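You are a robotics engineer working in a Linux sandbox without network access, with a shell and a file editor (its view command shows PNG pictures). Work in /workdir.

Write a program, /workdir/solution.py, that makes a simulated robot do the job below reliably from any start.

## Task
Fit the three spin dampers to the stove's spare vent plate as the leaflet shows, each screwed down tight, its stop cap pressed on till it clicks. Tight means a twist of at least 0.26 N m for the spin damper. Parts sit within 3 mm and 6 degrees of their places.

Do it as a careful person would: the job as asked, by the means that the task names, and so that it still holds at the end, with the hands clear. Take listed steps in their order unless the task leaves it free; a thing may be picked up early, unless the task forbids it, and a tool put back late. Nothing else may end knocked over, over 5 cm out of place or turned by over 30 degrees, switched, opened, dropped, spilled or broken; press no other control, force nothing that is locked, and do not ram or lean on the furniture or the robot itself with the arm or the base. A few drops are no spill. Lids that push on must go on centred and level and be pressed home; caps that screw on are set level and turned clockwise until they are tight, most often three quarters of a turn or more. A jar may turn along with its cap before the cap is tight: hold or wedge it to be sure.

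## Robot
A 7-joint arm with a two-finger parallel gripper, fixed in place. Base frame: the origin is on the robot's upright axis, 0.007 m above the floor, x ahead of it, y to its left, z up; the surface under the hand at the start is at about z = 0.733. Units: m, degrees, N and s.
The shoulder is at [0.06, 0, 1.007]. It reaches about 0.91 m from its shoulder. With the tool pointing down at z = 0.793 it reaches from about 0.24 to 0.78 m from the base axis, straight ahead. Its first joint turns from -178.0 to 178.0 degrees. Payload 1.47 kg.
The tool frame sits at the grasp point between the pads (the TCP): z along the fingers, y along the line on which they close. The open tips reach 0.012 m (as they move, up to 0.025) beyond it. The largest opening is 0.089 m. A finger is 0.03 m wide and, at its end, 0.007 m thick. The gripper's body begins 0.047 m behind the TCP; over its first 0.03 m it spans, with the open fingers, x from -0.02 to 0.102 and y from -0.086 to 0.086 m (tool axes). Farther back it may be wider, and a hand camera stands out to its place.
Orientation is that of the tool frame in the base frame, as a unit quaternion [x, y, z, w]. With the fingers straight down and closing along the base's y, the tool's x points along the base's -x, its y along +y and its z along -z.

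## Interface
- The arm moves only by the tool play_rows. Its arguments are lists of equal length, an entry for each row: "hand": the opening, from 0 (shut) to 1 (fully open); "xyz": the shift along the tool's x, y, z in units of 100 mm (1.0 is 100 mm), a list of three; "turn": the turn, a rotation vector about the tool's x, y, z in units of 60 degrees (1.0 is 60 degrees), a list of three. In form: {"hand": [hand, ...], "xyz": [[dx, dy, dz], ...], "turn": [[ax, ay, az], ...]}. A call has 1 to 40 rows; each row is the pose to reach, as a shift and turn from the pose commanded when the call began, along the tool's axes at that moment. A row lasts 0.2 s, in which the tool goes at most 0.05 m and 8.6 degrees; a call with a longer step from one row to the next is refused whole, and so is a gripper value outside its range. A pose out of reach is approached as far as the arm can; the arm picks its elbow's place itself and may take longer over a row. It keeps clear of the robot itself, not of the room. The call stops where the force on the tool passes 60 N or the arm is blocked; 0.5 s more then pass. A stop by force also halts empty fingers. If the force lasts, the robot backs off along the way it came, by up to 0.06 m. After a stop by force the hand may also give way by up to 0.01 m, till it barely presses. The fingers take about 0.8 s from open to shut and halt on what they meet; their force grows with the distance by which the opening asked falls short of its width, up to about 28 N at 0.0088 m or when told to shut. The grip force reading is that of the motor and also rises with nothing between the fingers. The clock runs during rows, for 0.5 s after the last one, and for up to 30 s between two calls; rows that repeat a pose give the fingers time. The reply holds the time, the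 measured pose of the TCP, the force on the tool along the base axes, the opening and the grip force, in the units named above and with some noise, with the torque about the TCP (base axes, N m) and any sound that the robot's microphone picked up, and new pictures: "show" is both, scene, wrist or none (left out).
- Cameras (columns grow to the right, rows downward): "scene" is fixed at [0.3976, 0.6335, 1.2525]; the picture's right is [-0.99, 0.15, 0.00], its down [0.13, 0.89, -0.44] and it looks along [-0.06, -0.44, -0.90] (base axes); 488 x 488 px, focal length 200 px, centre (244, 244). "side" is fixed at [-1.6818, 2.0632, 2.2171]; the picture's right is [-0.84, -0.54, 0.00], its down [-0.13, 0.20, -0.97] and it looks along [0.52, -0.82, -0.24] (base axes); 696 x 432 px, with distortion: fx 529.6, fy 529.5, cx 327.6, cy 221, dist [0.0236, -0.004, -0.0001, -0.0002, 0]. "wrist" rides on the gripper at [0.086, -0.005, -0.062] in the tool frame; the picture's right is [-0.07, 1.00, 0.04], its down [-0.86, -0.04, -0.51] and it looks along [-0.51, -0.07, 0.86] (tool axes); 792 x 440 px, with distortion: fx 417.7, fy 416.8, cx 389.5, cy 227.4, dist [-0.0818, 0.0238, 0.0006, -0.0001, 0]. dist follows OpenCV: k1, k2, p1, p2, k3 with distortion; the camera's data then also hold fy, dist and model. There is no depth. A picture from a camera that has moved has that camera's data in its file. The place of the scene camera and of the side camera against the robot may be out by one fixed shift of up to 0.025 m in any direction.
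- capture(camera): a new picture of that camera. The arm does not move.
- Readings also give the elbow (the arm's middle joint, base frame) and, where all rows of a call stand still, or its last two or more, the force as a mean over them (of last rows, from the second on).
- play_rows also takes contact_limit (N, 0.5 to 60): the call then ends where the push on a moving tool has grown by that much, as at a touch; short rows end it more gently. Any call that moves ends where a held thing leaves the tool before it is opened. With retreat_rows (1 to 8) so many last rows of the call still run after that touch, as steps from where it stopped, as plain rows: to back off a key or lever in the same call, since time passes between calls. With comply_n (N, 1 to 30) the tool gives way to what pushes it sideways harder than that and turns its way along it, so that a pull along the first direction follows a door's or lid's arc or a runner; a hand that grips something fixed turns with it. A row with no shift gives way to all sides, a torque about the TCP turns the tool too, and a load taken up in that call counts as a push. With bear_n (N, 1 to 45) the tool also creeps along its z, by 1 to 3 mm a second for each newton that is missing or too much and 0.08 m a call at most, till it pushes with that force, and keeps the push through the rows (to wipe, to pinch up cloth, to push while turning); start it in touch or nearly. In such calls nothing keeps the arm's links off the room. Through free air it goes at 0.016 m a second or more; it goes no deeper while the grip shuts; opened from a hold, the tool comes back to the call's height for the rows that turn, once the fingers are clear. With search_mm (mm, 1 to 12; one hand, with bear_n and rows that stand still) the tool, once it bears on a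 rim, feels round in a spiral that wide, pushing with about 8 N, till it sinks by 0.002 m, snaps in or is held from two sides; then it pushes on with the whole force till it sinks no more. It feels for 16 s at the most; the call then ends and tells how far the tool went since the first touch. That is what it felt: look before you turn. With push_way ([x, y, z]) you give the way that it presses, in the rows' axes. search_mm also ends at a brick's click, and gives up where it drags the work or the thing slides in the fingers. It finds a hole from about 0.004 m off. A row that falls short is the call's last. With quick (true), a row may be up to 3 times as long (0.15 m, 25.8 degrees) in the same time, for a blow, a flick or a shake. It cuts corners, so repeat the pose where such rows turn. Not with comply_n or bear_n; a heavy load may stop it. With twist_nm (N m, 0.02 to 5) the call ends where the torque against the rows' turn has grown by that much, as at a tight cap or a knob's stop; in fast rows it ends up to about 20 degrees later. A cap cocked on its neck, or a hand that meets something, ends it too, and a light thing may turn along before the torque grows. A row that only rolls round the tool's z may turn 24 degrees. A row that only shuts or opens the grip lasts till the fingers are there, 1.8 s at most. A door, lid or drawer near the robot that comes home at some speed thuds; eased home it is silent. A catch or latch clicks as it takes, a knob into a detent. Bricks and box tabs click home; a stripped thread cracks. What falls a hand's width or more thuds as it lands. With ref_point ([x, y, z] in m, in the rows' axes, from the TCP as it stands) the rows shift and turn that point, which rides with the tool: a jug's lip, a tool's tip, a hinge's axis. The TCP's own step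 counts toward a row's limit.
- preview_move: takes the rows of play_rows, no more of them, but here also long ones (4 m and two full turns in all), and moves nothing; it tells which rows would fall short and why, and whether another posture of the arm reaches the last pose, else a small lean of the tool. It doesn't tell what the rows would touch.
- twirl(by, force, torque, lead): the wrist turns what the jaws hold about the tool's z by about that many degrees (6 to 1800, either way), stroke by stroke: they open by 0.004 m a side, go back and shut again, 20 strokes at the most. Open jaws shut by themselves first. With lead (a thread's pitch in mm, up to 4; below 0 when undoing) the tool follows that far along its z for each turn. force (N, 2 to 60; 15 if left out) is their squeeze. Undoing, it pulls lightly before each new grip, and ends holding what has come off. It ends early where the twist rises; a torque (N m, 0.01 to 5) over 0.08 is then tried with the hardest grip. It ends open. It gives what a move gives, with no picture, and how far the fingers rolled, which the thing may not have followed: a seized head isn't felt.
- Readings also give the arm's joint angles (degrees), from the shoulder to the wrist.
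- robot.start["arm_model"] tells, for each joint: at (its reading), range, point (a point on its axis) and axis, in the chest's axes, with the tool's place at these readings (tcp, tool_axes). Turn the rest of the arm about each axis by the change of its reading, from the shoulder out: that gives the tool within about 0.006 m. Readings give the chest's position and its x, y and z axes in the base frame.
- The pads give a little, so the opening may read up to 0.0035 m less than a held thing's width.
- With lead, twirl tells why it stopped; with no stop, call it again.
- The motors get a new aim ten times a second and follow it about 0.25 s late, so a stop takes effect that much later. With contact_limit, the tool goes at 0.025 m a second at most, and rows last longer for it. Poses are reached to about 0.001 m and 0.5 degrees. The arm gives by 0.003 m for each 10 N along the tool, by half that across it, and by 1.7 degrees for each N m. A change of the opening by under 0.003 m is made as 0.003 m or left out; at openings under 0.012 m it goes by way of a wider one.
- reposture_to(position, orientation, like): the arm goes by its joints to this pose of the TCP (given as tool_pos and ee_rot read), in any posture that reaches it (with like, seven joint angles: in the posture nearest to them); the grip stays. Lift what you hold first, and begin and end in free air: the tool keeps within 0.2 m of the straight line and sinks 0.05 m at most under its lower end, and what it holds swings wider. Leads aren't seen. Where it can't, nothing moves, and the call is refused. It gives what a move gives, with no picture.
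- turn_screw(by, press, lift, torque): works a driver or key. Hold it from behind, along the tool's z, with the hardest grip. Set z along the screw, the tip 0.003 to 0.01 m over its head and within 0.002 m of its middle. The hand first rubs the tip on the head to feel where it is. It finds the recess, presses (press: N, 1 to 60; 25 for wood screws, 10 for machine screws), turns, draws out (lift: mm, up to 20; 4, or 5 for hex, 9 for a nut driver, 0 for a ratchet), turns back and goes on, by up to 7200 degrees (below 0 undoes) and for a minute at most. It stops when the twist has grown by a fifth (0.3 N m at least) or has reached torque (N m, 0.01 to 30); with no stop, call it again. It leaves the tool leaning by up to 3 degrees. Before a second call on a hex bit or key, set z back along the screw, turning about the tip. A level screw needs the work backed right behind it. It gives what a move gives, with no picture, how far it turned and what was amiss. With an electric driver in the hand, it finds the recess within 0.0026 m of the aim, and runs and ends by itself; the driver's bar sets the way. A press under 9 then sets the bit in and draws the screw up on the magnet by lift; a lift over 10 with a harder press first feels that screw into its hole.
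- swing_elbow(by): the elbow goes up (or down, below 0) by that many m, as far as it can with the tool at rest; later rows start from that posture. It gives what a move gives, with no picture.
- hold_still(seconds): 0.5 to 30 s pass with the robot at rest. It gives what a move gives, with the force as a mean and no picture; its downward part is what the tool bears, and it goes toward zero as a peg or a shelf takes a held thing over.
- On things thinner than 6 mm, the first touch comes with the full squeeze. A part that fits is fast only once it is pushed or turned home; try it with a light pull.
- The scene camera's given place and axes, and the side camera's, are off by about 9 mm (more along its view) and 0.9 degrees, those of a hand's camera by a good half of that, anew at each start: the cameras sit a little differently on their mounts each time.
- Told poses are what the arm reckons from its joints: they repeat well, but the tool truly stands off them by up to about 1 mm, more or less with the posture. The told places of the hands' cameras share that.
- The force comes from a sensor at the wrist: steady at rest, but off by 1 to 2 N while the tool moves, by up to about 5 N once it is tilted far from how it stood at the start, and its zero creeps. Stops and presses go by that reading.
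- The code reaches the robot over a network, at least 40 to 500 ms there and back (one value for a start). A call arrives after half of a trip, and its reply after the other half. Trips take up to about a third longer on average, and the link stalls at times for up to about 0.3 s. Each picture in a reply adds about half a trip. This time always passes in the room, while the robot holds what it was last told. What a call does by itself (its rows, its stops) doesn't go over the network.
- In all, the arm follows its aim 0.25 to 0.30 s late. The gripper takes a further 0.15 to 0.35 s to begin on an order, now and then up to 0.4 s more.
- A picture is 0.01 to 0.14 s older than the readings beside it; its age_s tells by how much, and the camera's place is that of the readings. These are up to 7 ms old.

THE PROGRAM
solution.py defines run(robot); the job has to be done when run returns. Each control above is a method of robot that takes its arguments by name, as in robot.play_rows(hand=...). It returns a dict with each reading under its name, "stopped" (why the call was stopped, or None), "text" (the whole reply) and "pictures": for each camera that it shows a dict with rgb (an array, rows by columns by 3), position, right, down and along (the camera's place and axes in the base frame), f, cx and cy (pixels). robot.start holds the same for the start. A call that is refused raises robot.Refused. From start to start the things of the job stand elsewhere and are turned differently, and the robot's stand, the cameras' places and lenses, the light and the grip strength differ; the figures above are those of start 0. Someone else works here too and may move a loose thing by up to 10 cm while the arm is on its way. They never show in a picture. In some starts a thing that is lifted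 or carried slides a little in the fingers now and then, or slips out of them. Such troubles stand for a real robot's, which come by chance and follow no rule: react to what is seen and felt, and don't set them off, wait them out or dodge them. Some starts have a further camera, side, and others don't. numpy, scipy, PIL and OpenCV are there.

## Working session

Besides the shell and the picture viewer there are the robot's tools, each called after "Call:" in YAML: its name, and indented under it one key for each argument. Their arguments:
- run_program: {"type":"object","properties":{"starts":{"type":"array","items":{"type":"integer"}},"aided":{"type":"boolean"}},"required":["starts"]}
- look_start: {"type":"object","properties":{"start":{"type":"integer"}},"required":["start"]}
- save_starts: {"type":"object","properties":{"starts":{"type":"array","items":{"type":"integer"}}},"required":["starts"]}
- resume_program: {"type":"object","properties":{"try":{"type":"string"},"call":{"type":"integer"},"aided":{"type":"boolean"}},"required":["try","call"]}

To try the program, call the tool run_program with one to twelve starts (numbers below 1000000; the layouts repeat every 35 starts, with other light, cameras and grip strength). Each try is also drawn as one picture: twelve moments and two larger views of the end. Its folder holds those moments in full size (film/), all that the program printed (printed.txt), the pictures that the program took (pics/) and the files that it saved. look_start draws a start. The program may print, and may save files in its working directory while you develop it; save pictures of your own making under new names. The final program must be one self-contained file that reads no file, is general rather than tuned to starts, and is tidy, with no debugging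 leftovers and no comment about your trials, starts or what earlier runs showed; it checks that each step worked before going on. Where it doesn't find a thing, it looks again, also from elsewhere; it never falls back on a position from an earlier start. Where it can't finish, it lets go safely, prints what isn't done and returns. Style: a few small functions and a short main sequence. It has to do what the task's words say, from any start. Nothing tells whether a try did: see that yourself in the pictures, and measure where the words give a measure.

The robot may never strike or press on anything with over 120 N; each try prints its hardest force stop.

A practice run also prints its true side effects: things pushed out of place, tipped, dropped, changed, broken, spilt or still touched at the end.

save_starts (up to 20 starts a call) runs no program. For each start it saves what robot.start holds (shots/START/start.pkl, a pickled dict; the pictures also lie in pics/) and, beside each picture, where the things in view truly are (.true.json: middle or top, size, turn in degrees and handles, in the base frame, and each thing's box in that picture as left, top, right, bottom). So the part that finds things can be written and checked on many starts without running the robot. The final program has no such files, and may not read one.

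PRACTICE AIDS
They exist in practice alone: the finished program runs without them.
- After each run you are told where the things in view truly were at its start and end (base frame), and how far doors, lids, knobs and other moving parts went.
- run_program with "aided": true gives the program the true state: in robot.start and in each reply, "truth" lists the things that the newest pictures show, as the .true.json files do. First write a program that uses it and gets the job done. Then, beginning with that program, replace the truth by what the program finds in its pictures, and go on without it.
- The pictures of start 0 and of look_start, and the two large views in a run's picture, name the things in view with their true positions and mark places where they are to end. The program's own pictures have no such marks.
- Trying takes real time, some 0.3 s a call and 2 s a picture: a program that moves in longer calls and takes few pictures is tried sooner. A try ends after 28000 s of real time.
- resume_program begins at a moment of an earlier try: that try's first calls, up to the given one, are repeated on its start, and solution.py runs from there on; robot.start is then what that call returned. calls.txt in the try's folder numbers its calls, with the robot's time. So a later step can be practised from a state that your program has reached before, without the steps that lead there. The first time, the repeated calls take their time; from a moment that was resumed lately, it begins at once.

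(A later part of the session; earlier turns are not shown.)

```bash
cd /workdir && ls && wc -l src/* && cat mk.sh && cat src/a_head.py src/b_arm.py
```

```text
__pycache__
base.py
cal.py
collect.py
dev.py
ik.py
lab.py
log.txt
ls_truth.py
mk.sh
mont.py
pics
runs
sheet.py
shots
shp.py
solution.py
src
start0
summ.py
t_bench.py
t_cal.py
t_cand.py
t_cand2.py
t_grip.py
t_ik.py
t_loc.py
t_plate.py
t_start.py
t_surv.py
   99 src/a_head.py
  122 src/b_arm.py
  135 src/c_view.py
  192 src/d_fit.py
  236 src/e_bench.py
  100 src/f_plan.py
  234 src/g_act.py
   39 src/x_collect.py
   74 src/x_debug.py
 1231 total
#!/bin/bash
cd /workdir; cat src/[a-w]_*.py > solution.py; [ "$1" = final ] || cat src/x_debug.py >> solution.py; python -m py_compile solution.py && wc -l solution.py
"""Builds the stove vent: on each stud a spark screen, a collar, a spin damper and a stop cap.

Lengths are in mm and angles in degrees. Poses are 4 x 4 matrices in the base frame.
The sizes of the kit are nominal: all of them are multiplied by the scale measured on the plate.
"""
from dataclasses import dataclass
from functools import cached_property, lru_cache
from itertools import product

import cv2
import numpy as np
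from numpy.linalg import inv, norm
from scipy.optimize import least_squares
from scipy.spatial.transform import Rotation

WIDEST = 89.0
SHOULDER = np.array([60.0, 0.0, 1007.0])
ROUGH_TABLE_HEIGHT = 740.0
BOARD_THICKNESS = 11.5
STUD_HEIGHT = 60.0
APPROACH = 40.0
LEAD = 1.25    # of the studs' thread
TIGHT = 0.36   # N m; the job asks for 0.26
ATTEMPTS = 8


class Setback(Exception):
    """A step did not work, but may when it is tried again after a new look."""


class Unfinished(Exception):
    """The job cannot go on."""


# ---------------------------------------------------------------- geometry

def frame(position, rotation=None):
    pose = np.eye(4)
    pose[:3, 3] = position
    if rotation is not None:
        pose[:3, :3] = rotation.as_matrix()
    return pose


def shift(x=0.0, y=0.0, z=0.0):
    return frame([x, y, z])


def turn(x=0.0, y=0.0, z=0.0):
    return frame(0, Rotation.from_rotvec([x, y, z], degrees=True))


def scaled(scale):
    return np.diag([scale, scale, scale, 1.0])


def rigid(pose):
    return pose @ scaled(1 / norm(pose[:3, 2]))


def slid(pose, numbers):
    return pose @ shift(*numbers[:2]) @ turn(z=numbers[2])


def turn_of(pose):
    return Rotation.from_matrix(pose[:3, :3]).as_rotvec(degrees=True)


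def origin(pose):
    return pose[:3, 3]


def moved(pose, points):
    return np.asarray(points) @ pose[:3, :3].T + pose[:3, 3]


def heading(vector):
    return np.degrees(np.arctan2(vector[1], vector[0]))


def tilt(pose):
    return np.degrees(np.arccos(np.clip(rigid(pose)[2, 2], -1, 1)))


def pointing(point, roll=0.0, lean=0.0):
    """The tool pointing down at a point; with no roll its camera is on the far side."""
    return shift(*point) @ turn(z=heading(point - SHOULDER)) @ turn(y=-lean) @ turn(x=180) @ turn(z=roll)


def roll_of(pose):
    across = (turn(z=-heading(origin(pose) - SHOULDER)) @ pose)[:3, 1]
    return heading([-across[1], -across[0]])


def tip_depth(opening):
    """How far the finger tips reach beyond the tool's centre point."""
    return np.sqrt(55 ** 2 - (opening / 2 - 8.5) ** 2) - 30


# ---------------------------------------------------------------- the arm

class Arm:
    """Moves the tool and keeps track of the pose and the opening last commanded."""

    def __init__(self, robot):
        self.robot, self.reply = robot, robot.start
        self.model = {key: np.array(value) for key, value in robot.start["arm_model"].items()}
        self.pose, self.opening = self.measured, WIDEST
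        self.camera = inv(self.pose) @ View(robot.start["pictures"]["wrist"], self.pose, WIDEST).told
        self.free_height = ROUGH_TABLE_HEIGHT + 200

    @property
    def measured(self):
        return frame(1000 * np.array(self.reply["tool_pos"]), Rotation.from_quat(self.reply["ee_rot"]))

    @property
    def width(self):
        return 1000 * self.reply["width"]

    def forward(self, joints):
        """At these joint angles: the tool's pose, the joints' axes and a point on each of them."""
        model, link = self.model, shift(z=SHOULDER[2])
        turns = Rotation.from_rotvec(model["axis"] * (joints - model["at"])[:, None], degrees=True)
        axes, points = [], []
        for axis, point, matrix in zip(model["axis"], 1000 * model["point"], turns.as_matrix()):
            axes.append(link[:3, :3] @ axis)
            points.append(moved(link, point))
            link[:3, 3] = moved(link, point - matrix @ point)
            link[:3, :3] = link[:3, :3] @ matrix
        pose = link @ frame(1000 * model["tcp"], Rotation.from_matrix(model["tool_axes"].T))
        return pose, np.array(axes), np.array(points)

    def posture(self, pose):
        """Joint angles with the elbow up that reach the pose, or None."""
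        easy = np.array([heading(origin(pose) - SHOULDER), 10, 0, 115, 0, 55, roll_of(pose)])
        freedom = np.array([1, 1, 0.15, 1, 0.4, 1, 1])
        joints = easy.copy()
        for _ in range(20):
            now, axes, points = self.forward(joints)
            rates = np.c_[np.radians(np.cross(axes, origin(now) - points)), axes].T
            miss = np.r_[origin(pose) - origin(now), turn_of(pose @ inv(now))]
            step = freedom * (np.linalg.pinv(rates * freedom) @ (miss + rates @ (joints - easy))) + easy - joints
            if norm(miss) < 0.3 and norm(step) < 2:
                low, high = self.model["range"].T
                return joints if all(joints > low + 5) and all(joints < high - 5) and 31 < joints[3] < 165 else None
            joints += step * min(1, 30 / norm(step))
        return None

    def call(self, control, **arguments):
        try:
            self.reply = control(**arguments)
        except self.robot.Refused as refusal:
            raise Setback(f"the robot refused a move ({refusal})") from refusal
        return self.reply

    def go(self, pose=None, opening=None, step=30.0, swing=8.0, rest=0, **options):
        """Moves in a straight line, by so much a row; tells whether it came all the way."""
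        start, pose = self.pose, self.pose if pose is None else pose
        self.opening = self.opening if opening is None else min(opening, WIDEST)
        way = np.r_[origin(inv(start) @ pose), turn_of(inv(start) @ pose)]
        count = int(np.clip(np.ceil(max(norm(way[:3]) / step, norm(way[3:]) / swing)), 1, 40 - rest))
        rows = np.minimum(np.arange(1, count + rest + 1) / count, 1)[:, None] * way
        self.call(self.robot.play_rows, hand=[self.opening / WIDEST] * len(rows),
                  xyz=(rows[:, :3] / 100).tolist(), turn=(rows[:, 3:] / 60).tolist(), **options)
        stopped, self.pose = self.reply["stopped"], pose
        if "measured one" in self.reply["text"]:
            self.pose = self.measured
        elif stopped:
            gone = inv(start) @ self.measured
            way = way * (way @ np.r_[origin(gone), turn_of(gone)]) / max(way @ way, 1e-9)
            self.pose = start @ shift(*way[:3]) @ turn(*way[3:])
        self.check_hold()
        return not stopped

    def check_hold(self):
        if "left the tool" in self.reply["text"]:
            raise Setback("the part slipped out of the fingers")

    def move(self, pose, **options):
        if not self.go(pose, **options):
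            raise Setback("the hand met something on its way")

    def swing_to(self, pose):
        joints = self.posture(pose)
        if joints is None:
            raise Setback("a pose is out of reach")
        self.call(self.robot.reposture_to, position=(origin(pose) / 1000).tolist(), like=joints.tolist(),
                  orientation=Rotation.from_matrix(pose[:3, :3]).as_quat().tolist())
        self.pose = self.measured if self.reply["stopped"] else pose
        self.check_hold()
        if self.reply["stopped"]:
            raise Setback("the arm was stopped on its way")

    def over(self, pose, height):
        """The pose raised to a height, and drawn in as far as the reach there asks for."""
        raised = shift(z=max(0, height - pose[2, 3])) @ pose
        inward = -turn(z=heading(origin(pose) - SHOULDER))[:3, 0]
        nearby = (shift(*inward * way) @ raised for way in range(0, 200, 15))
        return next((pose for pose in nearby if self.posture(pose) is not None), raised)

    def rise(self, height=None):
        height = height or self.free_height
        if self.pose[2, 3] < height - 5:
            self.move(self.over(self.pose, height))

    def travel(self, pose):
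        """Goes to a pose by way of the free air over the work."""
        if norm(origin(pose) - origin(self.pose)) < 5 and pose[2, 3] > self.free_height - 60:
            return self.swing_to(pose)
        height = self.free_height + 0.7 * max(tilt(self.pose @ turn(x=180)), tilt(pose @ turn(x=180)))
        self.rise(height)
        self.swing_to(self.over(pose, height))
        if not np.allclose(pose, self.pose, atol=0.01):
            self.move(pose, rest=1)

    def look(self, pose=None):
        if pose is not None:
            self.travel(pose)
        return View(self.robot.capture(camera="wrist")["pictures"]["wrist"], self.measured, self.width)
```

```bash
cd /workdir && cat src/c_view.py src/d_fit.py
```

```text
# ---------------------------------------------------------------- pictures

def hand_blocks(opening):
    """The hand as boxes in the tool frame: a range of x, of y and of z for each."""
    inner, tip = opening / 2, tip_depth(opening)
    finger = [((-15, 15), (inner, inner + 7), (tip - 12, tip)),
              ((-15, 15), (inner, inner + 11), (tip - 40, tip - 12)),
              ((-18, 18), (inner, inner + 25), (-47, tip - 40))]
    body = [((-20, 20), (-86, 86), (-77, -47)), ((20, 108), (-40, 40), (-100, -47)), ((-42, 42), (-55, 55), (-240, -77))]
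    return finger + [(x, (-y[1], -y[0]), z) for x, y, z in finger] + body


def sample(image, pixels):
    return cv2.remap(image, pixels.astype(np.float32), None, cv2.INTER_LINEAR)


def disc(diameter):
    return cv2.getStructuringElement(cv2.MORPH_ELLIPSE, (int(diameter) | 1,) * 2)


def edge_field(image):
    """Per pixel the direction of a colour edge of either sign, and of a rise in blue."""
    tone = np.log(image + 12)
    slope = (cv2.Sobel(tone, -1, 1, 0) + 1j * cv2.Sobel(tone, -1, 0, 1)) / 8
    either = (slope ** 2).mean(2) / ((abs(slope) ** 2).mean(2) + 0.025 ** 2)
    rising = slope[..., 2] / np.hypot(abs(slope[..., 2]), 0.05)
    return np.dstack([either.real, either.imag, rising.real, rising.imag]).astype(np.float32)


def edge_votes(field, pixels, normals, signed, size):
    """How well edge points agree with an edge field, for each shift of them within a size."""
    weights = np.c_[(normals[:, 0] ** 2 - normals[:, 1] ** 2) * ~signed, 2 * normals.prod(1) * ~signed,
                    normals * signed[:, None]].astype(np.float32)
    cells = np.round(pixels).astype(int)
    corner = cells.min(0)
    patch = cv2.warpAffine(field, np.c_[np.eye(2), -corner], tuple(map(int, cells.max(0) - corner + size)))
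    votes = sum(patch[v:v + size[1], u:u + size[0]] @ weight for (u, v), weight in zip(cells - corner, weights))
    return votes / len(cells)


class View:
    """A picture of the hand's camera. Mount is the measured error of that camera's told place."""
    mount = np.eye(4)

    def __init__(self, picture, tool, opening):
        self.lens = {key: picture[key] for key in ("f", "fy", "cx", "cy", "dist")}
        axes = np.transpose([picture["right"], picture["down"], picture["along"]])
        self.told = frame(1000 * np.array(picture["position"]), Rotation.from_matrix(axes))
        self.image = cv2.GaussianBlur(picture["rgb"].astype(np.float32), (0, 0), 0.7)
        self.clear = np.pad(np.ones_like(self.image[4:-4, 4:-4, 0]), 4)
        for block in hand_blocks(opening)[:6]:
            self.hide(moved(tool, list(product(*(np.array(block) + [-2, 2])))))

    @property
    def pose(self):
        return self.told @ self.mount

    @cached_property
    def field(self):
        return cv2.GaussianBlur(edge_field(self.image) * self.clear[..., None], (0, 0), 1.0)

    def hide(self, points):
        cv2.fillConvexPoly(self.clear, cv2.convexHull(self.project(points).astype(np.int32)), 0)

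    def project(self, points):
        seen = moved(inv(self.pose), points)
        x, y = (seen[..., i] / np.maximum(seen[..., 2], 5) for i in (0, 1))
        k1, k2, p1, p2, _ = self.lens["dist"]
        r2 = np.minimum(x * x + y * y, 4)
        gain = 1 + k1 * r2 + k2 * r2 * r2 + 2 * (p1 * y + p2 * x)
        return np.stack([self.lens["f"] * (x * gain + p2 * r2) + self.lens["cx"],
                         self.lens["fy"] * (y * gain + p1 * r2) + self.lens["cy"]], -1)

    def flattened(self, grid):
        """The picture on a grid of points, and which of them it shows."""
        pixels = self.project(grid)
        return sample(self.image, pixels), sample(self.clear, pixels) > 0.99

    def trace(self, marks):
        """For outline marks: their pixels, their normals, and whether these point from dark to light."""
        pixels, onward, dark = self.project(marks).transpose(1, 0, 2)
        normals = (onward - pixels)[:, ::-1] * [1, -1]
        normals /= norm(normals, axis=1, keepdims=True) + 1e-12
        side = ((pixels - dark) * normals).sum(1)
        return pixels, normals * np.where(side < 0, -1, 1)[:, None], abs(side) > 0.3

    def edges(self, marks, reach):
        """The edge near each mark: its pixel, normal, distance and clearness (NaN where hidden)."""
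        pixels, normals, signed = self.trace(marks)
        steps = np.arange(-reach - 1.5, reach + 1.6, 0.25)
        profile = sample(self.image, pixels[:, None] + normals[:, None] * steps[:, None])
        slope, steps = profile[:, 4:] - profile[:, :-4], steps[2:-2]
        wrong_way = signed[:, None] & (slope[..., 2] < 0) & (slope.sum(2) < 0)
        strength = norm(slope, axis=2) * ~wrong_way / (profile.mean((1, 2))[:, None] + 12)
        best = np.argmax(strength * np.exp(-0.7 * (steps / reach) ** 2), axis=1)
        weight = strength ** 4 * (abs(steps - steps[best, None]) <= 1) + 1e-20
        distance = (weight * steps).sum(1) / weight.sum(1)
        peak = strength[np.arange(len(best)), best]
        clearness = np.where(sample(self.clear, pixels[None])[0] > 0.99, peak ** 2 / (peak ** 2 + 0.05 ** 2), np.nan)
        return pixels + normals * distance[:, None], normals, distance, clearness


def plane_grid(pose, half_length, half_width, step):
    x, y = np.meshgrid(np.arange(-half_length, half_length, step), np.arange(-half_width, half_width, step))
    return moved(pose, np.dstack([x, y, 0 * x]))


def peaks(response, grid, spacing, least):
    """The grid points where a response has a peak, the highest first, and its values there."""
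    top = (response >= cv2.dilate(response, np.ones((spacing, spacing)))) & (response > least)
    order = np.argsort(-response[top])
    return grid[top][order], response[top][order]


def blueness(image):
    return np.log((image[..., 2] + 12) / (image[..., 0] + 12))


def circles(image, shown, radius, dark=False):
    """How much of a circle of that radius, a dark one if so asked, shows round each pixel."""
    angles = np.linspace(0, 2 * np.pi, 64, endpoint=False)
    normals = np.c_[np.cos(angles), np.sin(angles)]
    field = edge_field(image) * cv2.erode(shown.astype(np.uint8), None)[..., None]
    votes = edge_votes(field, radius * normals, normals, np.full(64, dark), shown.shape[::-1])
    return cv2.GaussianBlur(votes, (0, 0), 0.8)


def dark_spots(image, shown, radius):
    """How clearly a small round thing, darker in blue than all that runs along the grid, shows at each pixel."""
    tone, length = np.log(image[..., 2] * shown + 12), int(3.8 * radius) | 1
    depth = shown * np.min([cv2.morphologyEx(tone, cv2.MORPH_BLACKHAT, np.ones(bar)) for bar in ((1, length), (length, 1))], 0)
    spot = cv2.GaussianBlur(depth, (0, 0), 0.55 * radius) - cv2.GaussianBlur(depth, (0, 0), 1.6 * radius)
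    return np.sqrt(np.maximum(spot, 0)) * circles(np.dstack([100 * np.exp(-depth)] * 3), shown, radius, dark=True)


# ---------------------------------------------------------------- outlines
# An outline is an array of marks. A mark is three points: one on an edge, the next one along
# that edge, and one on its dark side (the first again where either side may be the darker).

def circle(radius, z=0.0, count=24, dark=False):
    angles = np.linspace(0, 2 * np.pi, count, endpoint=False)[:, None] + [0, 0.01, 0]
    radii = np.array([radius, radius, 0 if dark else radius])
    return np.stack([radii * np.cos(angles), radii * np.sin(angles), z + 0 * angles], -1)


def line(start, end, count=5):
    shares = (np.arange(count)[:, None] + 0.5) / count + [0, 0.001, 0]
    return start + shares[..., None] * np.subtract(end, start)


def rectangle(x, y, z, corner, count):
    half = np.vstack([line([corner - x, y, z], [x - corner, y, z], 2 * count),
                      line([x, corner - y, z], [x, y - corner, z], count)])
    return np.vstack([half, moved(turn(z=180), half)])


def turned_outline(profile, eye):
    """What an eye sees of a convex turned part, given as (radius, height) from its foot's middle up."""
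    profile, marks = np.array(profile, float), []
    outward = np.diff(profile, axis=0)[:, ::-1] * [1, -1]
    middle = [0, 0, profile[-1, 1] / 2]
    for i, (radius, z) in enumerate(profile[1:-1]):
        rim = circle(radius, z, int(3.5 * radius))
        facing = np.c_[rim[:, 0, :2] @ eye[:2] / radius - radius, eye[2] - rim[:, 0, 2]] @ outward[i:i + 2].T > 0
        rim[facing[:, 0] != facing[:, 1], 2] = middle
        marks.append(rim[facing.any(1)])
        across, up = outward[i + 1]
        grazing = (across * radius - up * (eye[2] - z)) / (across * norm(eye[:2]) + 1e-9)
        for side in (-1, 1) if abs(grazing) < 1 else ():
            flank = line([radius, 0, z], np.insert(profile[i + 2], 1, 0), int(0.5 * across) + 1)
            flank[:, 2] = middle
            marks.append(moved(turn(z=heading(eye) + side * np.degrees(np.arccos(grazing))), flank))
    return np.vstack(marks)


def screen_outline(eye):
    return np.vstack([circle(34, 1.5, 48), circle(9, 11), circle(4.25, 11, dark=True)])


def collar_outline(eye):
    bore = [circle(4.25, z, 16) for z, seen in ((0, eye[2] < -20), (10, eye[2] > 30)) if seen]
    return np.vstack([turned_outline([(0, 0), (8.5, 0), (8.5, 10), (0, 10)], eye), *bore])


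def damper_outline(eye):
    wing = np.vstack([line([11, side, 33], [23, side, 33]) for side in (-2.6, 2.6)])
    wings = [moved(turn(z=angle), wing) for angle in range(0, 360, 90)]
    return np.vstack([circle(42, 7.5, 48), circle(9.5, 33), circle(4.15, 33, dark=True), *wings])


def cap_outline(eye):
    bore = [circle(4.1, 0, 16, dark=True)] if eye[2] < -20 else []
    return np.vstack([turned_outline([(0, 0), (8, 0), (8, 13), (4, 17), (0, 17)], eye), *bore])


STUDS = np.array([[-105.0, 0, 0], [105.0, 0, 0], [0.0, 0, 0]])
VENTS = np.array([stud + 21 * turn(z=angle)[:3, 0] for angle in (210, 330, 90) for stud in STUDS])


def vents_outline(eye):
    return np.vstack([circle(10.4, 0, 16, dark=True) + vent for vent in VENTS])


def plate_outline(eye):
    return np.vstack([circle(41, 4.5) + stud for stud in STUDS] + [rectangle(156.3, 48.2, -1.1, 12, 10)])


# ---------------------------------------------------------------- fitting outlines to pictures

def marks_for(outline, pose, view):
    return moved(pose, outline(origin(inv(pose) @ view.pose)))


def agreement(outline, pose, views):
    """The share of an outline that the pictures bear out."""
    found = [view.edges(marks_for(outline, pose, view), 2.5) for view in views]
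    shares = np.concatenate([clearness * np.exp(-0.5 * distance ** 2) for _, _, distance, clearness in found])
    return np.nansum(shares) / max(np.isfinite(shares).sum(), 0.3 * len(shares))


def roughly_matched(view, marks, reach):
    """Like View.edges, but with all marks shifted together to where they fit best."""
    pixels, normals, signed = view.trace(marks)
    votes = edge_votes(view.field, pixels - reach, normals, signed, (2 * reach + 1,) * 2)
    return pixels + cv2.minMaxLoc(votes)[3] - reach, normals, None, np.ones(len(marks))


def refine(outline, place, doubts, views, reaches=(4, 3, 2, 2)):
    """The numbers for which the pose place(numbers) lays an outline on the edges in the pictures."""
    numbers = np.zeros(len(doubts))
    for reach in reaches:
        pose, pairs = place(numbers), []
        for view in views:
            marks = marks_for(outline, pose, view)
            pixels, normals, _, clearness = view.edges(marks, reach) if reach < 15 else roughly_matched(view, marks, reach)
            pairs.append((view, moved(inv(pose), marks[:, 0]), pixels, normals * np.nan_to_num(clearness)[:, None]))

        def misfit(trial):
            pose = place(trial)
            return np.concatenate([((view.project(moved(pose, points)) - pixels) * normals).sum(1)
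                                   for view, points, pixels, normals in pairs] + [trial / doubts])

        numbers = least_squares(misfit, numbers, loss="cauchy", f_scale=reach / 5, x_scale=doubts, max_nfev=8).x
    return numbers


def best_shifts(outline, poses, views, span):
    """The poses, each shifted within a span to where it fits the pictures best; the best come first."""
    steps = np.linspace(-span, span, 33)
    offsets = np.stack(np.meshgrid(steps, steps, steps), -1).reshape(33, -1, 3)
    centre, ranked = origin(poses[0]), []
    shifts = [view.project(centre + offsets) - view.project(centre) for view in views]
    for pose in poses:
        total = 0
        for view, pixel_shifts in zip(views, shifts):
            reach = min(int(abs(pixel_shifts).max()) + 1, 60)
            pixels, normals, signed = view.trace(marks_for(outline, pose, view))
            votes = edge_votes(view.field, pixels - reach, normals, signed, (2 * reach + 1,) * 2)
            total = total + sample(votes, pixel_shifts + reach)
        ranked.append((total.max(), shift(*offsets.reshape(-1, 3)[total.argmax()]) @ pose))
    return [pose for _, pose in sorted(ranked, key=lambda entry: -entry[0])]


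def match_pattern(response, grid, pattern):
    """The scaled pose that lays a flat pattern of points on peaks of a response, and how well."""
    points = peaks(response, grid, 7, 0.05)[0][:60]
    axes = np.linalg.pinv([grid[0, 1] - grid[0, 0], grid[1, 0] - grid[0, 0]])
    best = (np.eye(4), 0)
    for first, second in product(points, points):
        scale = norm(second - first) / norm(pattern[1] - pattern[0])
        if 0.85 < scale < 1.15:
            pose = shift(*first) @ turn(z=heading(second - first)) @ scaled(scale) @ shift(*-pattern[0])
            values = sample(response, (moved(pose, pattern) - grid[0, 0])[None] @ axes)
            best = max(best, (pose, (values.mean() + values.min()) / 2), key=lambda entry: entry[1])
    return best


# ---------------------------------------------------------------- the parts

@dataclass(frozen=True)
class Kind:
    name: str
    outline: callable
    body: tuple    # the cylinders that make it up, as (radius, height); it is held by the last
    hold: float    # the height at which it is held
    seat: float    # the height of its foot over the vents when it is fitted
    tilts: tuple   # how it may lie
    spins: tuple = (0,)

    @property
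    def radius(self):
        return self.body[0][0]

    @property
    def height(self):
        return self.body[-1][1]

    @property
    def width(self):
        return 2 * self.body[-1][0]


SCREEN = Kind("spark screen", screen_outline, ((34, 2), (9, 11)), 7.7, 0, (0, 10, 20))
COLLAR = Kind("brass collar", collar_outline, ((8.5, 10),), 6, 11, (0, 45, 90))
DAMPER = Kind("spin damper", damper_outline, ((42, 11), (36, 15), (30, 17), (27, 33)), 25, 6.8, (0, 10), range(0, 90, 9))
CAP = Kind("stop cap", cap_outline, ((8, 17),), 8, 51, (0, 45, 90, 135, 180))
FREE_SEAT = {DAMPER: 14.5, CAP: 52}  # where they stop before they are screwed or pressed home


def locate(kind, scale, point, views, span=16, trials=20):
    """The part of this kind, with its middle near a point, that fits the pictures best."""
    body = scaled(scale) @ shift(z=-kind.height / 2)
    guesses = [shift(*point) @ turn(*angle * turn(z=way)[:3, 0]) @ turn(z=spin) @ body for angle in kind.tilts
               for way in range(0, 360, 360 if angle % 180 == 0 else 60 if angle < 30 else 30) for spin in kind.spins]
    parts = [settle(kind, guess, views) for guess in best_shifts(kind.outline, guesses, views, span)[:trials]]
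    return max(parts, key=lambda part: part.agreement)


def settle(kind, guess, views):
    def place(numbers):
        middle = shift(z=kind.height / 2)
        return guess @ middle @ shift(*numbers[:3]) @ turn(*numbers[3:]) @ inv(middle)

    pose = place(refine(kind.outline, place, [5, 5, 5, 20, 20, 20][:6 if kind is DAMPER else 5], views))
    return Part(kind, pose, agreement(kind.outline, pose, views))
```

```bash
cd /workdir && cat src/e_bench.py src/f_plan.py
```

```text
@dataclass(eq=False)
class Part:
    kind: Kind
    pose: np.ndarray  # of its foot, with the scale in it
    agreement: float

    @property
    def middle(self):
        return moved(self.pose, [0, 0, self.kind.height / 2])

    @property
    def solids(self):
        return [(self.pose, 0, 0, radius, 0, height) for radius, height in self.kind.body]


def distances(points, solids):
    """From each solid to each point. A solid is: pose, half length, half width, rounding, foot, top."""
    rows = []
    for pose, half_length, half_width, rounding, foot, top in solids:
        local = moved(inv(pose), points)
        beside = norm(np.maximum(abs(local[:, :2]) - [half_length, half_width], 0), axis=1) - rounding
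        over = np.maximum(local[:, 2] - top, foot - local[:, 2])
        rows.append(np.hypot(np.maximum(beside, 0), np.maximum(over, 0)))
    return np.array(rows)


# ---------------------------------------------------------------- finding things

def board_bearing(view):
    """The direction from the shoulder in which a picture shows the bluest patch within reach."""
    grid = plane_grid(shift(*SHOULDER[:2], ROUGH_TABLE_HEIGHT), 800, 800, 5)
    image, shown = view.flattened(grid)
    within_reach = abs(norm((grid - SHOULDER)[..., :2], axis=2) - 565) < 185
    blue = cv2.erode(np.where(shown & within_reach, blueness(image), -9).astype(np.float32), disc(7))
    return heading(grid[blue > blue.max() - 0.08].mean(0) - SHOULDER)


def calibrate(plate, views, reaches):
    """Fits the plate's pose and scale, and with them the camera's mount, to the vents in the pictures."""
    mount = View.mount

    def place(numbers):
        View.mount = mount @ shift(*numbers[5:8]) @ turn(*numbers[8:])
        return plate @ shift(*numbers[:3]) @ turn(z=numbers[3]) @ scaled(1 + numbers[4])

    return place(refine(vents_outline, place, [30, 30, 30, 10, 0.1, 5, 5, 5, 0.5, 0.5, 0.5], views, reaches))


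def find_plate(arm):
    """Looks round from high up till the plate's vents show; gives its rough pose and that picture."""
    bearing = board_bearing(arm.look())
    for aside in (0, 25, -25, 55, -55, 90, -90):
        facing = shift(*SHOULDER[:2], ROUGH_TABLE_HEIGHT) @ turn(z=bearing + aside)
        try:
            view = arm.look(pointing(moved(facing, [440, 0, 410]), lean=42))
        except Setback:
            continue
        grid = plane_grid(facing @ shift(600, 0, 37), 260, 500, 1.5)
        plate, strength = match_pattern(circles(*view.flattened(grid), 7, dark=True), grid, VENTS)
        if strength > 0.25:
            View.mount = np.eye(4)
            plate = calibrate(plate, [view], (4, 2))
            if agreement(vents_outline, plate, [view]) > 0.7:
                return plate, view
    raise Unfinished("the vent plate is nowhere to be seen")


def mosaic(views, grid):
    images, shown = zip(*(view.flattened(grid) for view in views))
    count = np.sum(shown, axis=0)
    return np.einsum("vijc,vij->ijc", images, shown) / np.maximum(count, 1)[..., None], count > 0


def facing_away(pose):
    """The level pose, or the same turned round, so that its y points away from the robot."""
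    return pose if pose[:2, 1] @ pose[:2, 3] > 0 else pose @ turn(z=180)


def find_board(plane, views):
    """The pose of the blue board's top, which lies in the given plane, and its half sizes."""
    grid = plane_grid(plane, 560, 240, 2)
    image, shown = mosaic(views, grid)
    level = np.percentile(blueness(image)[shown], [35, 88]) @ [0.4, 0.6]
    blue = cv2.morphologyEx(((blueness(image) > level) & shown).astype(np.uint8), cv2.MORPH_OPEN, disc(7))
    rim = max(cv2.findContours(blue, cv2.RETR_EXTERNAL, cv2.CHAIN_APPROX_NONE)[0], key=cv2.contourArea)[:, 0]
    centre, size, angle = cv2.minAreaRect(grid[rim[:, 1], rim[:, 0], :2].astype(np.float32))
    rough = facing_away(shift(*centre, plane[2, 3]) @ turn(z=angle + 90 * (size[0] < size[1])))
    half = np.array([max(size), min(size)]) / 2

    def place(numbers):
        return slid(rough, numbers) @ np.diag([*1 + numbers[3:] / half, 1, 1])

    numbers = refine(lambda eye: rectangle(*half, 0, 5, 20), place, [9, 9, 2, 9, 9], views, (8, 4, 2, 2))
    return slid(rough, numbers), half + numbers[3:] + 1


def find_table_edge(board, half, views):
    """A pose on the table's front edge, with its y pointing onto the table."""
    best = (0, board @ shift(y=-half[1] - 200))
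    for angle in np.arange(-12, 12.1, 0.5):
        strip = board @ shift(0, -half[1] - 130, -BOARD_THICKNESS) @ turn(z=angle)
        image, shown = mosaic(views, plane_grid(strip, 300, 100, 2.5))
        tone = np.log(image + 12)
        steps = np.median(norm(tone[2:] - tone[:-2], axis=2) * (shown[2:] & shown[:-2]), axis=1)
        if steps.max() > max(best[0], 0.15):
            best = (steps.max(), strip @ shift(y=2.5 * (steps.argmax() + 1) - 100))
    return best[1]


def yellowness(point, radius, views):
    image, shown = mosaic(views, plane_grid(shift(*point), radius, radius, 1))
    return -blueness(image[shown].mean(0)) if shown.any() else 0


def seen_in_all(finder, views, grid, radius):
    """A finder's response on a grid, as a mean over the pictures in which the nearest count most."""
    votes, weights = 0, 1e-9
    for view in views:
        image, shown = view.flattened(grid)
        weight = cv2.erode(shown.astype(np.uint8), disc(radius + 7)) * (400 / norm(grid - origin(view.pose), axis=2)) ** 5
        votes, weights = votes + weight * finder(image, shown, radius), weights + weight
    return votes / weights


class Bench:
    """What is known of the plate, the board and the parts, and the looks that keep it up to date."""

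    def __init__(self, arm):
        self.arm, self.loose, self.fitted, self.grip = arm, [], [], None
        self.plate, overview = find_plate(arm)
        self.board = facing_away(rigid(self.plate)) @ shift(0, -40, -26)
        arm.free_height = self.board[2, 3] + 185
        far = self.wide_views()
        self.plate = calibrate(self.plate, [overview, *far], (45, 8, 4, 2))
        front = facing_away(rigid(self.plate))
        near = self.close_views(moved(front, [0, -25, 20]))
        near += [arm.look(pointing(moved(front, [0, -60, 130]), roll, lean)) for roll, lean in ((90, 25), (0, 40))]
        self.plate = calibrate(self.plate, [overview, *far, *near], (45, 8, 4, 2, 2))
        if agreement(vents_outline, self.plate, near) < 0.7:
            raise Setback("the pictures of the plate do not agree")
        self.scale = norm(self.plate[:3, 0])
        views = self.wide_views()
        self.board, self.board_half = find_board(facing_away(rigid(self.plate @ shift(z=-26))) @ shift(y=-50), views)
        self.table_edge = find_table_edge(self.board, self.board_half, views)
        self.grey = yellowness(origin(self.plate), 40, views)
        arm.free_height = self.board[2, 3] + 170
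        self.find_parts(views)

    def wide_views(self, x=0, y=0):
        """Pictures straight down from along the board."""
        eyes = [(-290, -40), (-145, -95), (0, -40), (145, -95), (290, -40)]
        poses = [self.board @ shift(x, y) @ shift(*eye, 400) @ turn(x=180) @ inv(self.arm.camera) for eye in eyes]
        return [self.arm.look(pose) for pose in poses if self.arm.posture(pose) is not None]

    def close_views(self, point):
        """Pictures of a point from three sides; at the board's ends the camera keeps to the inside."""
        along = moved(inv(self.board), point)[0]
        views = []
        for roll in (0, -75, -150) if along > 280 else (0, 75, 150) if along < -280 else (-110, 0, 110):
            poses = (pointing(point, roll, lean) @ shift(z=-125) for lean in (*range(0, 50, 5), -10, -20))
            pose = next((pose for pose in poses if self.arm.posture(pose) is not None), None)
            if pose is None:
                raise Setback("a place is too far off to be looked at")
            views.append(self.arm.look(pose))
        return views

    def survey(self, x=0, y=0):
        views = self.wide_views(x, y)
        if self.follow_plate(views) is None:
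            grid = plane_grid(self.board @ shift(z=31 * self.scale), 500, 220, 1.5)
            rings = circles(*mosaic(views, grid), 41 * self.scale / 1.5)
            found = match_pattern(rings, grid, STUDS)[0]
            found = rigid(found) @ turn(z=180 * (found[:3, 0] @ self.plate[:3, 0] < 0)) @ scaled(self.scale)
            if self.follow_plate(views, shift(z=self.plate[2, 3] - found[2, 3]) @ found) is None:
                raise Setback("the plate is not to be seen")
        self.find_parts(views)

    def follow_plate(self, views, guess=None):
        """Takes up a small slide of the plate and gives its size; None if the plate is not there."""
        guess = self.plate if guess is None else guess
        pose = slid(guess, refine(plate_outline, lambda numbers: slid(guess, numbers), [3, 3, 2], views, (8, 4, 2, 2)))
        if agreement(plate_outline, pose, views) < 0.5:
            return None
        slide = norm(moved(pose, STUDS) - moved(self.plate, STUDS), axis=1).max()
        if slide > 0.5 and len(views) > 1:
            self.plate = pose
        return slide

    def candidates(self, views, finder, radius, height):
        """Points on the table, the board or the plate where a finder responds, the clearest first."""
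        half_length, half_width = self.board_half + [150, 90]
        grids = np.array([plane_grid(self.board @ shift(0, -60, level + height), half_length, half_width, 1.5)
                          for level in (-BOARD_THICKNESS, 0, 26)])
        on_plate = (abs(moved(inv(self.plate), grids[0])[..., :2]) < [156, 48]).all(2)
        layers = np.array([seen_in_all(finder, views, grid, radius * self.scale / 1.5) for grid in grids])
        layers *= [~on_plate, ~on_plate, on_plate]
        points = np.take_along_axis(grids, layers.argmax(0)[None, ..., None], axis=0)[0]
        return [entry for entry in zip(*peaks(layers.max(0), points, int(1.4 * radius) | 1, 0.2)) if self.vacant(entry[0])]

    def find_parts(self, views):
        """Lists the loose parts that the pictures show, the surest first."""
        self.loose = []
        for sought, finder, height in ((SCREEN, circles, 2), (DAMPER, circles, 7), (CAP, dark_spots, 6)):
            found = []
            for point, strength in self.candidates(views, finder, sought.radius, height)[:20 if sought is CAP else 5]:
                kind = COLLAR if sought is CAP and yellowness(point, 6, views) > self.grey + 0.28 else sought
                if kind is not CAP or self.vacant(point, 42):
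                    part = locate(kind, self.scale, point + [0, 0, kind.height / 2 - height], views, 10, 5)
                    found.append((part.agreement + strength, part))
            for merit, part in sorted(found, key=lambda entry: -entry[0]):
                taken = sum(other.kind is part.kind for other in self.loose + self.stacked())
                if merit > 0.85 and taken < len(STUDS) and self.vacant(part.middle):
                    self.loose.append(part)

    def vacant(self, point, from_studs=10):
        """Whether a further loose part could lie here."""
        return (moved(inv(self.table_edge), point)[1] > 3
                and norm(moved(inv(self.plate), point)[:2] - STUDS[:, :2], axis=1).min() > from_studs
                and all(norm((point - part.middle)[:2]) > part.kind.radius * self.scale + 2 for part in self.loose))

    def seat(self, kind, stud):
        return self.plate @ shift(*STUDS[stud, :2], kind.seat)

    def stacked(self):
        return [Part(kind, self.seat(kind, stud), 1) for kind, stud in self.fitted]

    def floors(self):
        return [(self.board, 2000, 2000, 0, -99, -BOARD_THICKNESS), (self.board, *self.board_half, 0, -99, 0)]

    def obstacles(self, without):
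        leaflet = self.board @ shift(y=self.board_half[1] + 20) @ turn(x=-20) @ shift(y=100)
        solids = [(self.plate, 160, 50, 10, -26, -14), (self.plate, 147, 39, 10, -26, 0), (leaflet, 330, 100, 0, -99, 290)]
        solids += [(self.plate @ shift(*stud), 0, 0, radius, 0, top) for stud in STUDS for radius, top in ((41, 4), (6, 62))]
        return solids + [solid for part in self.loose + self.stacked() if part is not without for solid in part.solids]


# ---------------------------------------------------------------- choosing grips

@dataclass
class Grip:
    part: Part
    tool: np.ndarray  # the tool's pose as it takes the part
    opening: float    # before it shuts
    lean: float       # of the tool against the part's axis; above 0 the camera is toward the part's top

    @property
    def held(self):
        """The part's pose in the tool frame."""
        return inv(self.tool) @ self.part.pose


@lru_cache
def hand_points(opening):
    points = []
    for block in hand_blocks(opening):
        spacing = 3 if block[2][1] > 0 else 11
        box = np.array(list(product(*(np.linspace(*ends, int(np.ptp(ends) / spacing) + 2) for ends in block))))
        points.append(box[(box[..., None] == np.array(block)).any((1, 2))])
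    return np.vstack(points)


def crowding(bench, tool, openings, solids):
    """How tight it is round the hand: 0 with room on all sides, infinite if it does not fit or reach."""
    points = moved(tool, np.vstack([hand_points(round(opening)) for opening in openings]))
    if distances(points, bench.floors()).min() < 1.2:
        return np.inf
    joints = bench.arm.posture(tool)
    if joints is None or distances(bench.arm.forward(joints)[2][5:6], bench.floors() + solids).min() < 65:
        return np.inf
    near = distances(origin(tool)[None], solids)[:, 0] < 220
    gaps = distances(points, [solid for solid, counts in zip(solids, near) if counts] + bench.floors()).min(1)
    return np.inf if gaps.min() < 0.8 else np.maximum(5 - gaps, 0).sum()


def grips(part):
    """All ways to take a part between the pads, each with a cost, the plainest first."""
    kind, scale = part.kind, norm(part.pose[:3, 0])
    poses = [part.pose] + [part.pose @ shift(z=kind.height) @ turn(x=180)] * (kind is COLLAR)
    options = []
    for pose in poses:
        lying = tilt(pose)
        if kind is not DAMPER:
            pose = pose @ turn(z=heading(-pose[2, :2]))
        for yaw, lean in product(range(0, 360, 90 if kind is DAMPER else 15), range(-30, 181, 5)):
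            axes = rigid(pose @ shift(z=kind.hold if abs(lean) < 45 else 0.45 * kind.height)) @ turn(z=yaw) @ turn(x=180) @ turn(y=lean)
            slant = tilt(axes @ turn(x=180))
            if slant > 50 or lean and (abs(lean) < 15 or abs(axes[2, 1]) > 0.26):
                continue
            for aside, depth, room in product((0, 7, -7, 11, -11), (4, 2.5), (14, 7)):
                cost = (slant / 4 + abs(roll_of(axes)) / 60 + abs(aside) / 2 + 3 * (4 - depth) + (14 - room) / 2
                        + (40 + abs(lean) / 2 + 100 * abs(axes[2, 1])) * (lean != 0) + 40 * (lean > 90))
                tool = axes @ shift(aside, 0, depth - tip_depth(kind.width * scale))
                options.append((cost, Grip(Part(kind, pose, part.agreement), tool, kind.width * scale + room, lean)))
    return sorted(options, key=lambda option: option[0])


def choose_grip(bench, part):
    """The best grip for which there is room, and from which the part can go to a stud or be set down."""
    solids, best = bench.obstacles(without=part) + part.solids[:-1], (np.inf, None)
    for cost, grip in grips(part):
        if cost > best[0] - 2:
            break
        cost += crowding(bench, grip.tool, (grip.opening, part.kind.width * bench.scale), solids)
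        if (cost < best[0] - 0.5 and crowding(bench, grip.tool @ shift(z=-APPROACH), (grip.opening,), solids) < np.inf
                and (grip.lean == 0 or choose_rest(bench, grip, without=part) is not None)):
            best = (cost, grip)
    if best[1] is None:
        raise Setback(f"there is no room to grip a {part.kind.name}")
    return best[1]


def lowest(part):
    rims = [circle(radius, z)[:, 0] for radius, height in part.kind.body for z in (0, height)]
    return moved(part.pose, np.vstack(rims))[:, 2].min()


def choose_rest(bench, grip, without=None):
    """A tool pose that sets the held part down on a free spot of the board: upright, or else on its side."""
    kind, solids = grip.part.kind, bench.obstacles(without)
    spots = plane_grid(bench.board, *bench.board_half - kind.radius - 15, 20).reshape(-1, 3)
    room = np.minimum(distances(spots, solids).min(0) - kind.radius, 45)
    costs = abs(norm((spots - SHOULDER)[:, :2], axis=1) - 540) / 10 + norm(spots - grip.part.middle, axis=1) / 20 - room
    pitch = min(grip.lean if grip.lean <= 90 else grip.lean - 90, 60)
    for spot, roll in product(spots[np.argsort(costs)[:30]], sorted(range(-160, 161, 20), key=abs)):
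        tool = pointing(spot, roll) @ turn(y=pitch)
        part = Part(kind, tool @ grip.held, 0)
        bottom = min(lowest(part) - 0.7, moved(tool, hand_points(round(kind.width * bench.scale)))[:, 2].min() - 1.5)
        down = shift(*spot[:2] - part.middle[:2], spot[2] - bottom)
        if lowest(part) - bottom > 4:
            return None
        if (distances(spot[None], solids).min() > kind.radius * bench.scale + 5
                and crowding(bench, down @ tool, (grip.opening + 8,), solids) < 6):
            return down @ tool
    return None
```

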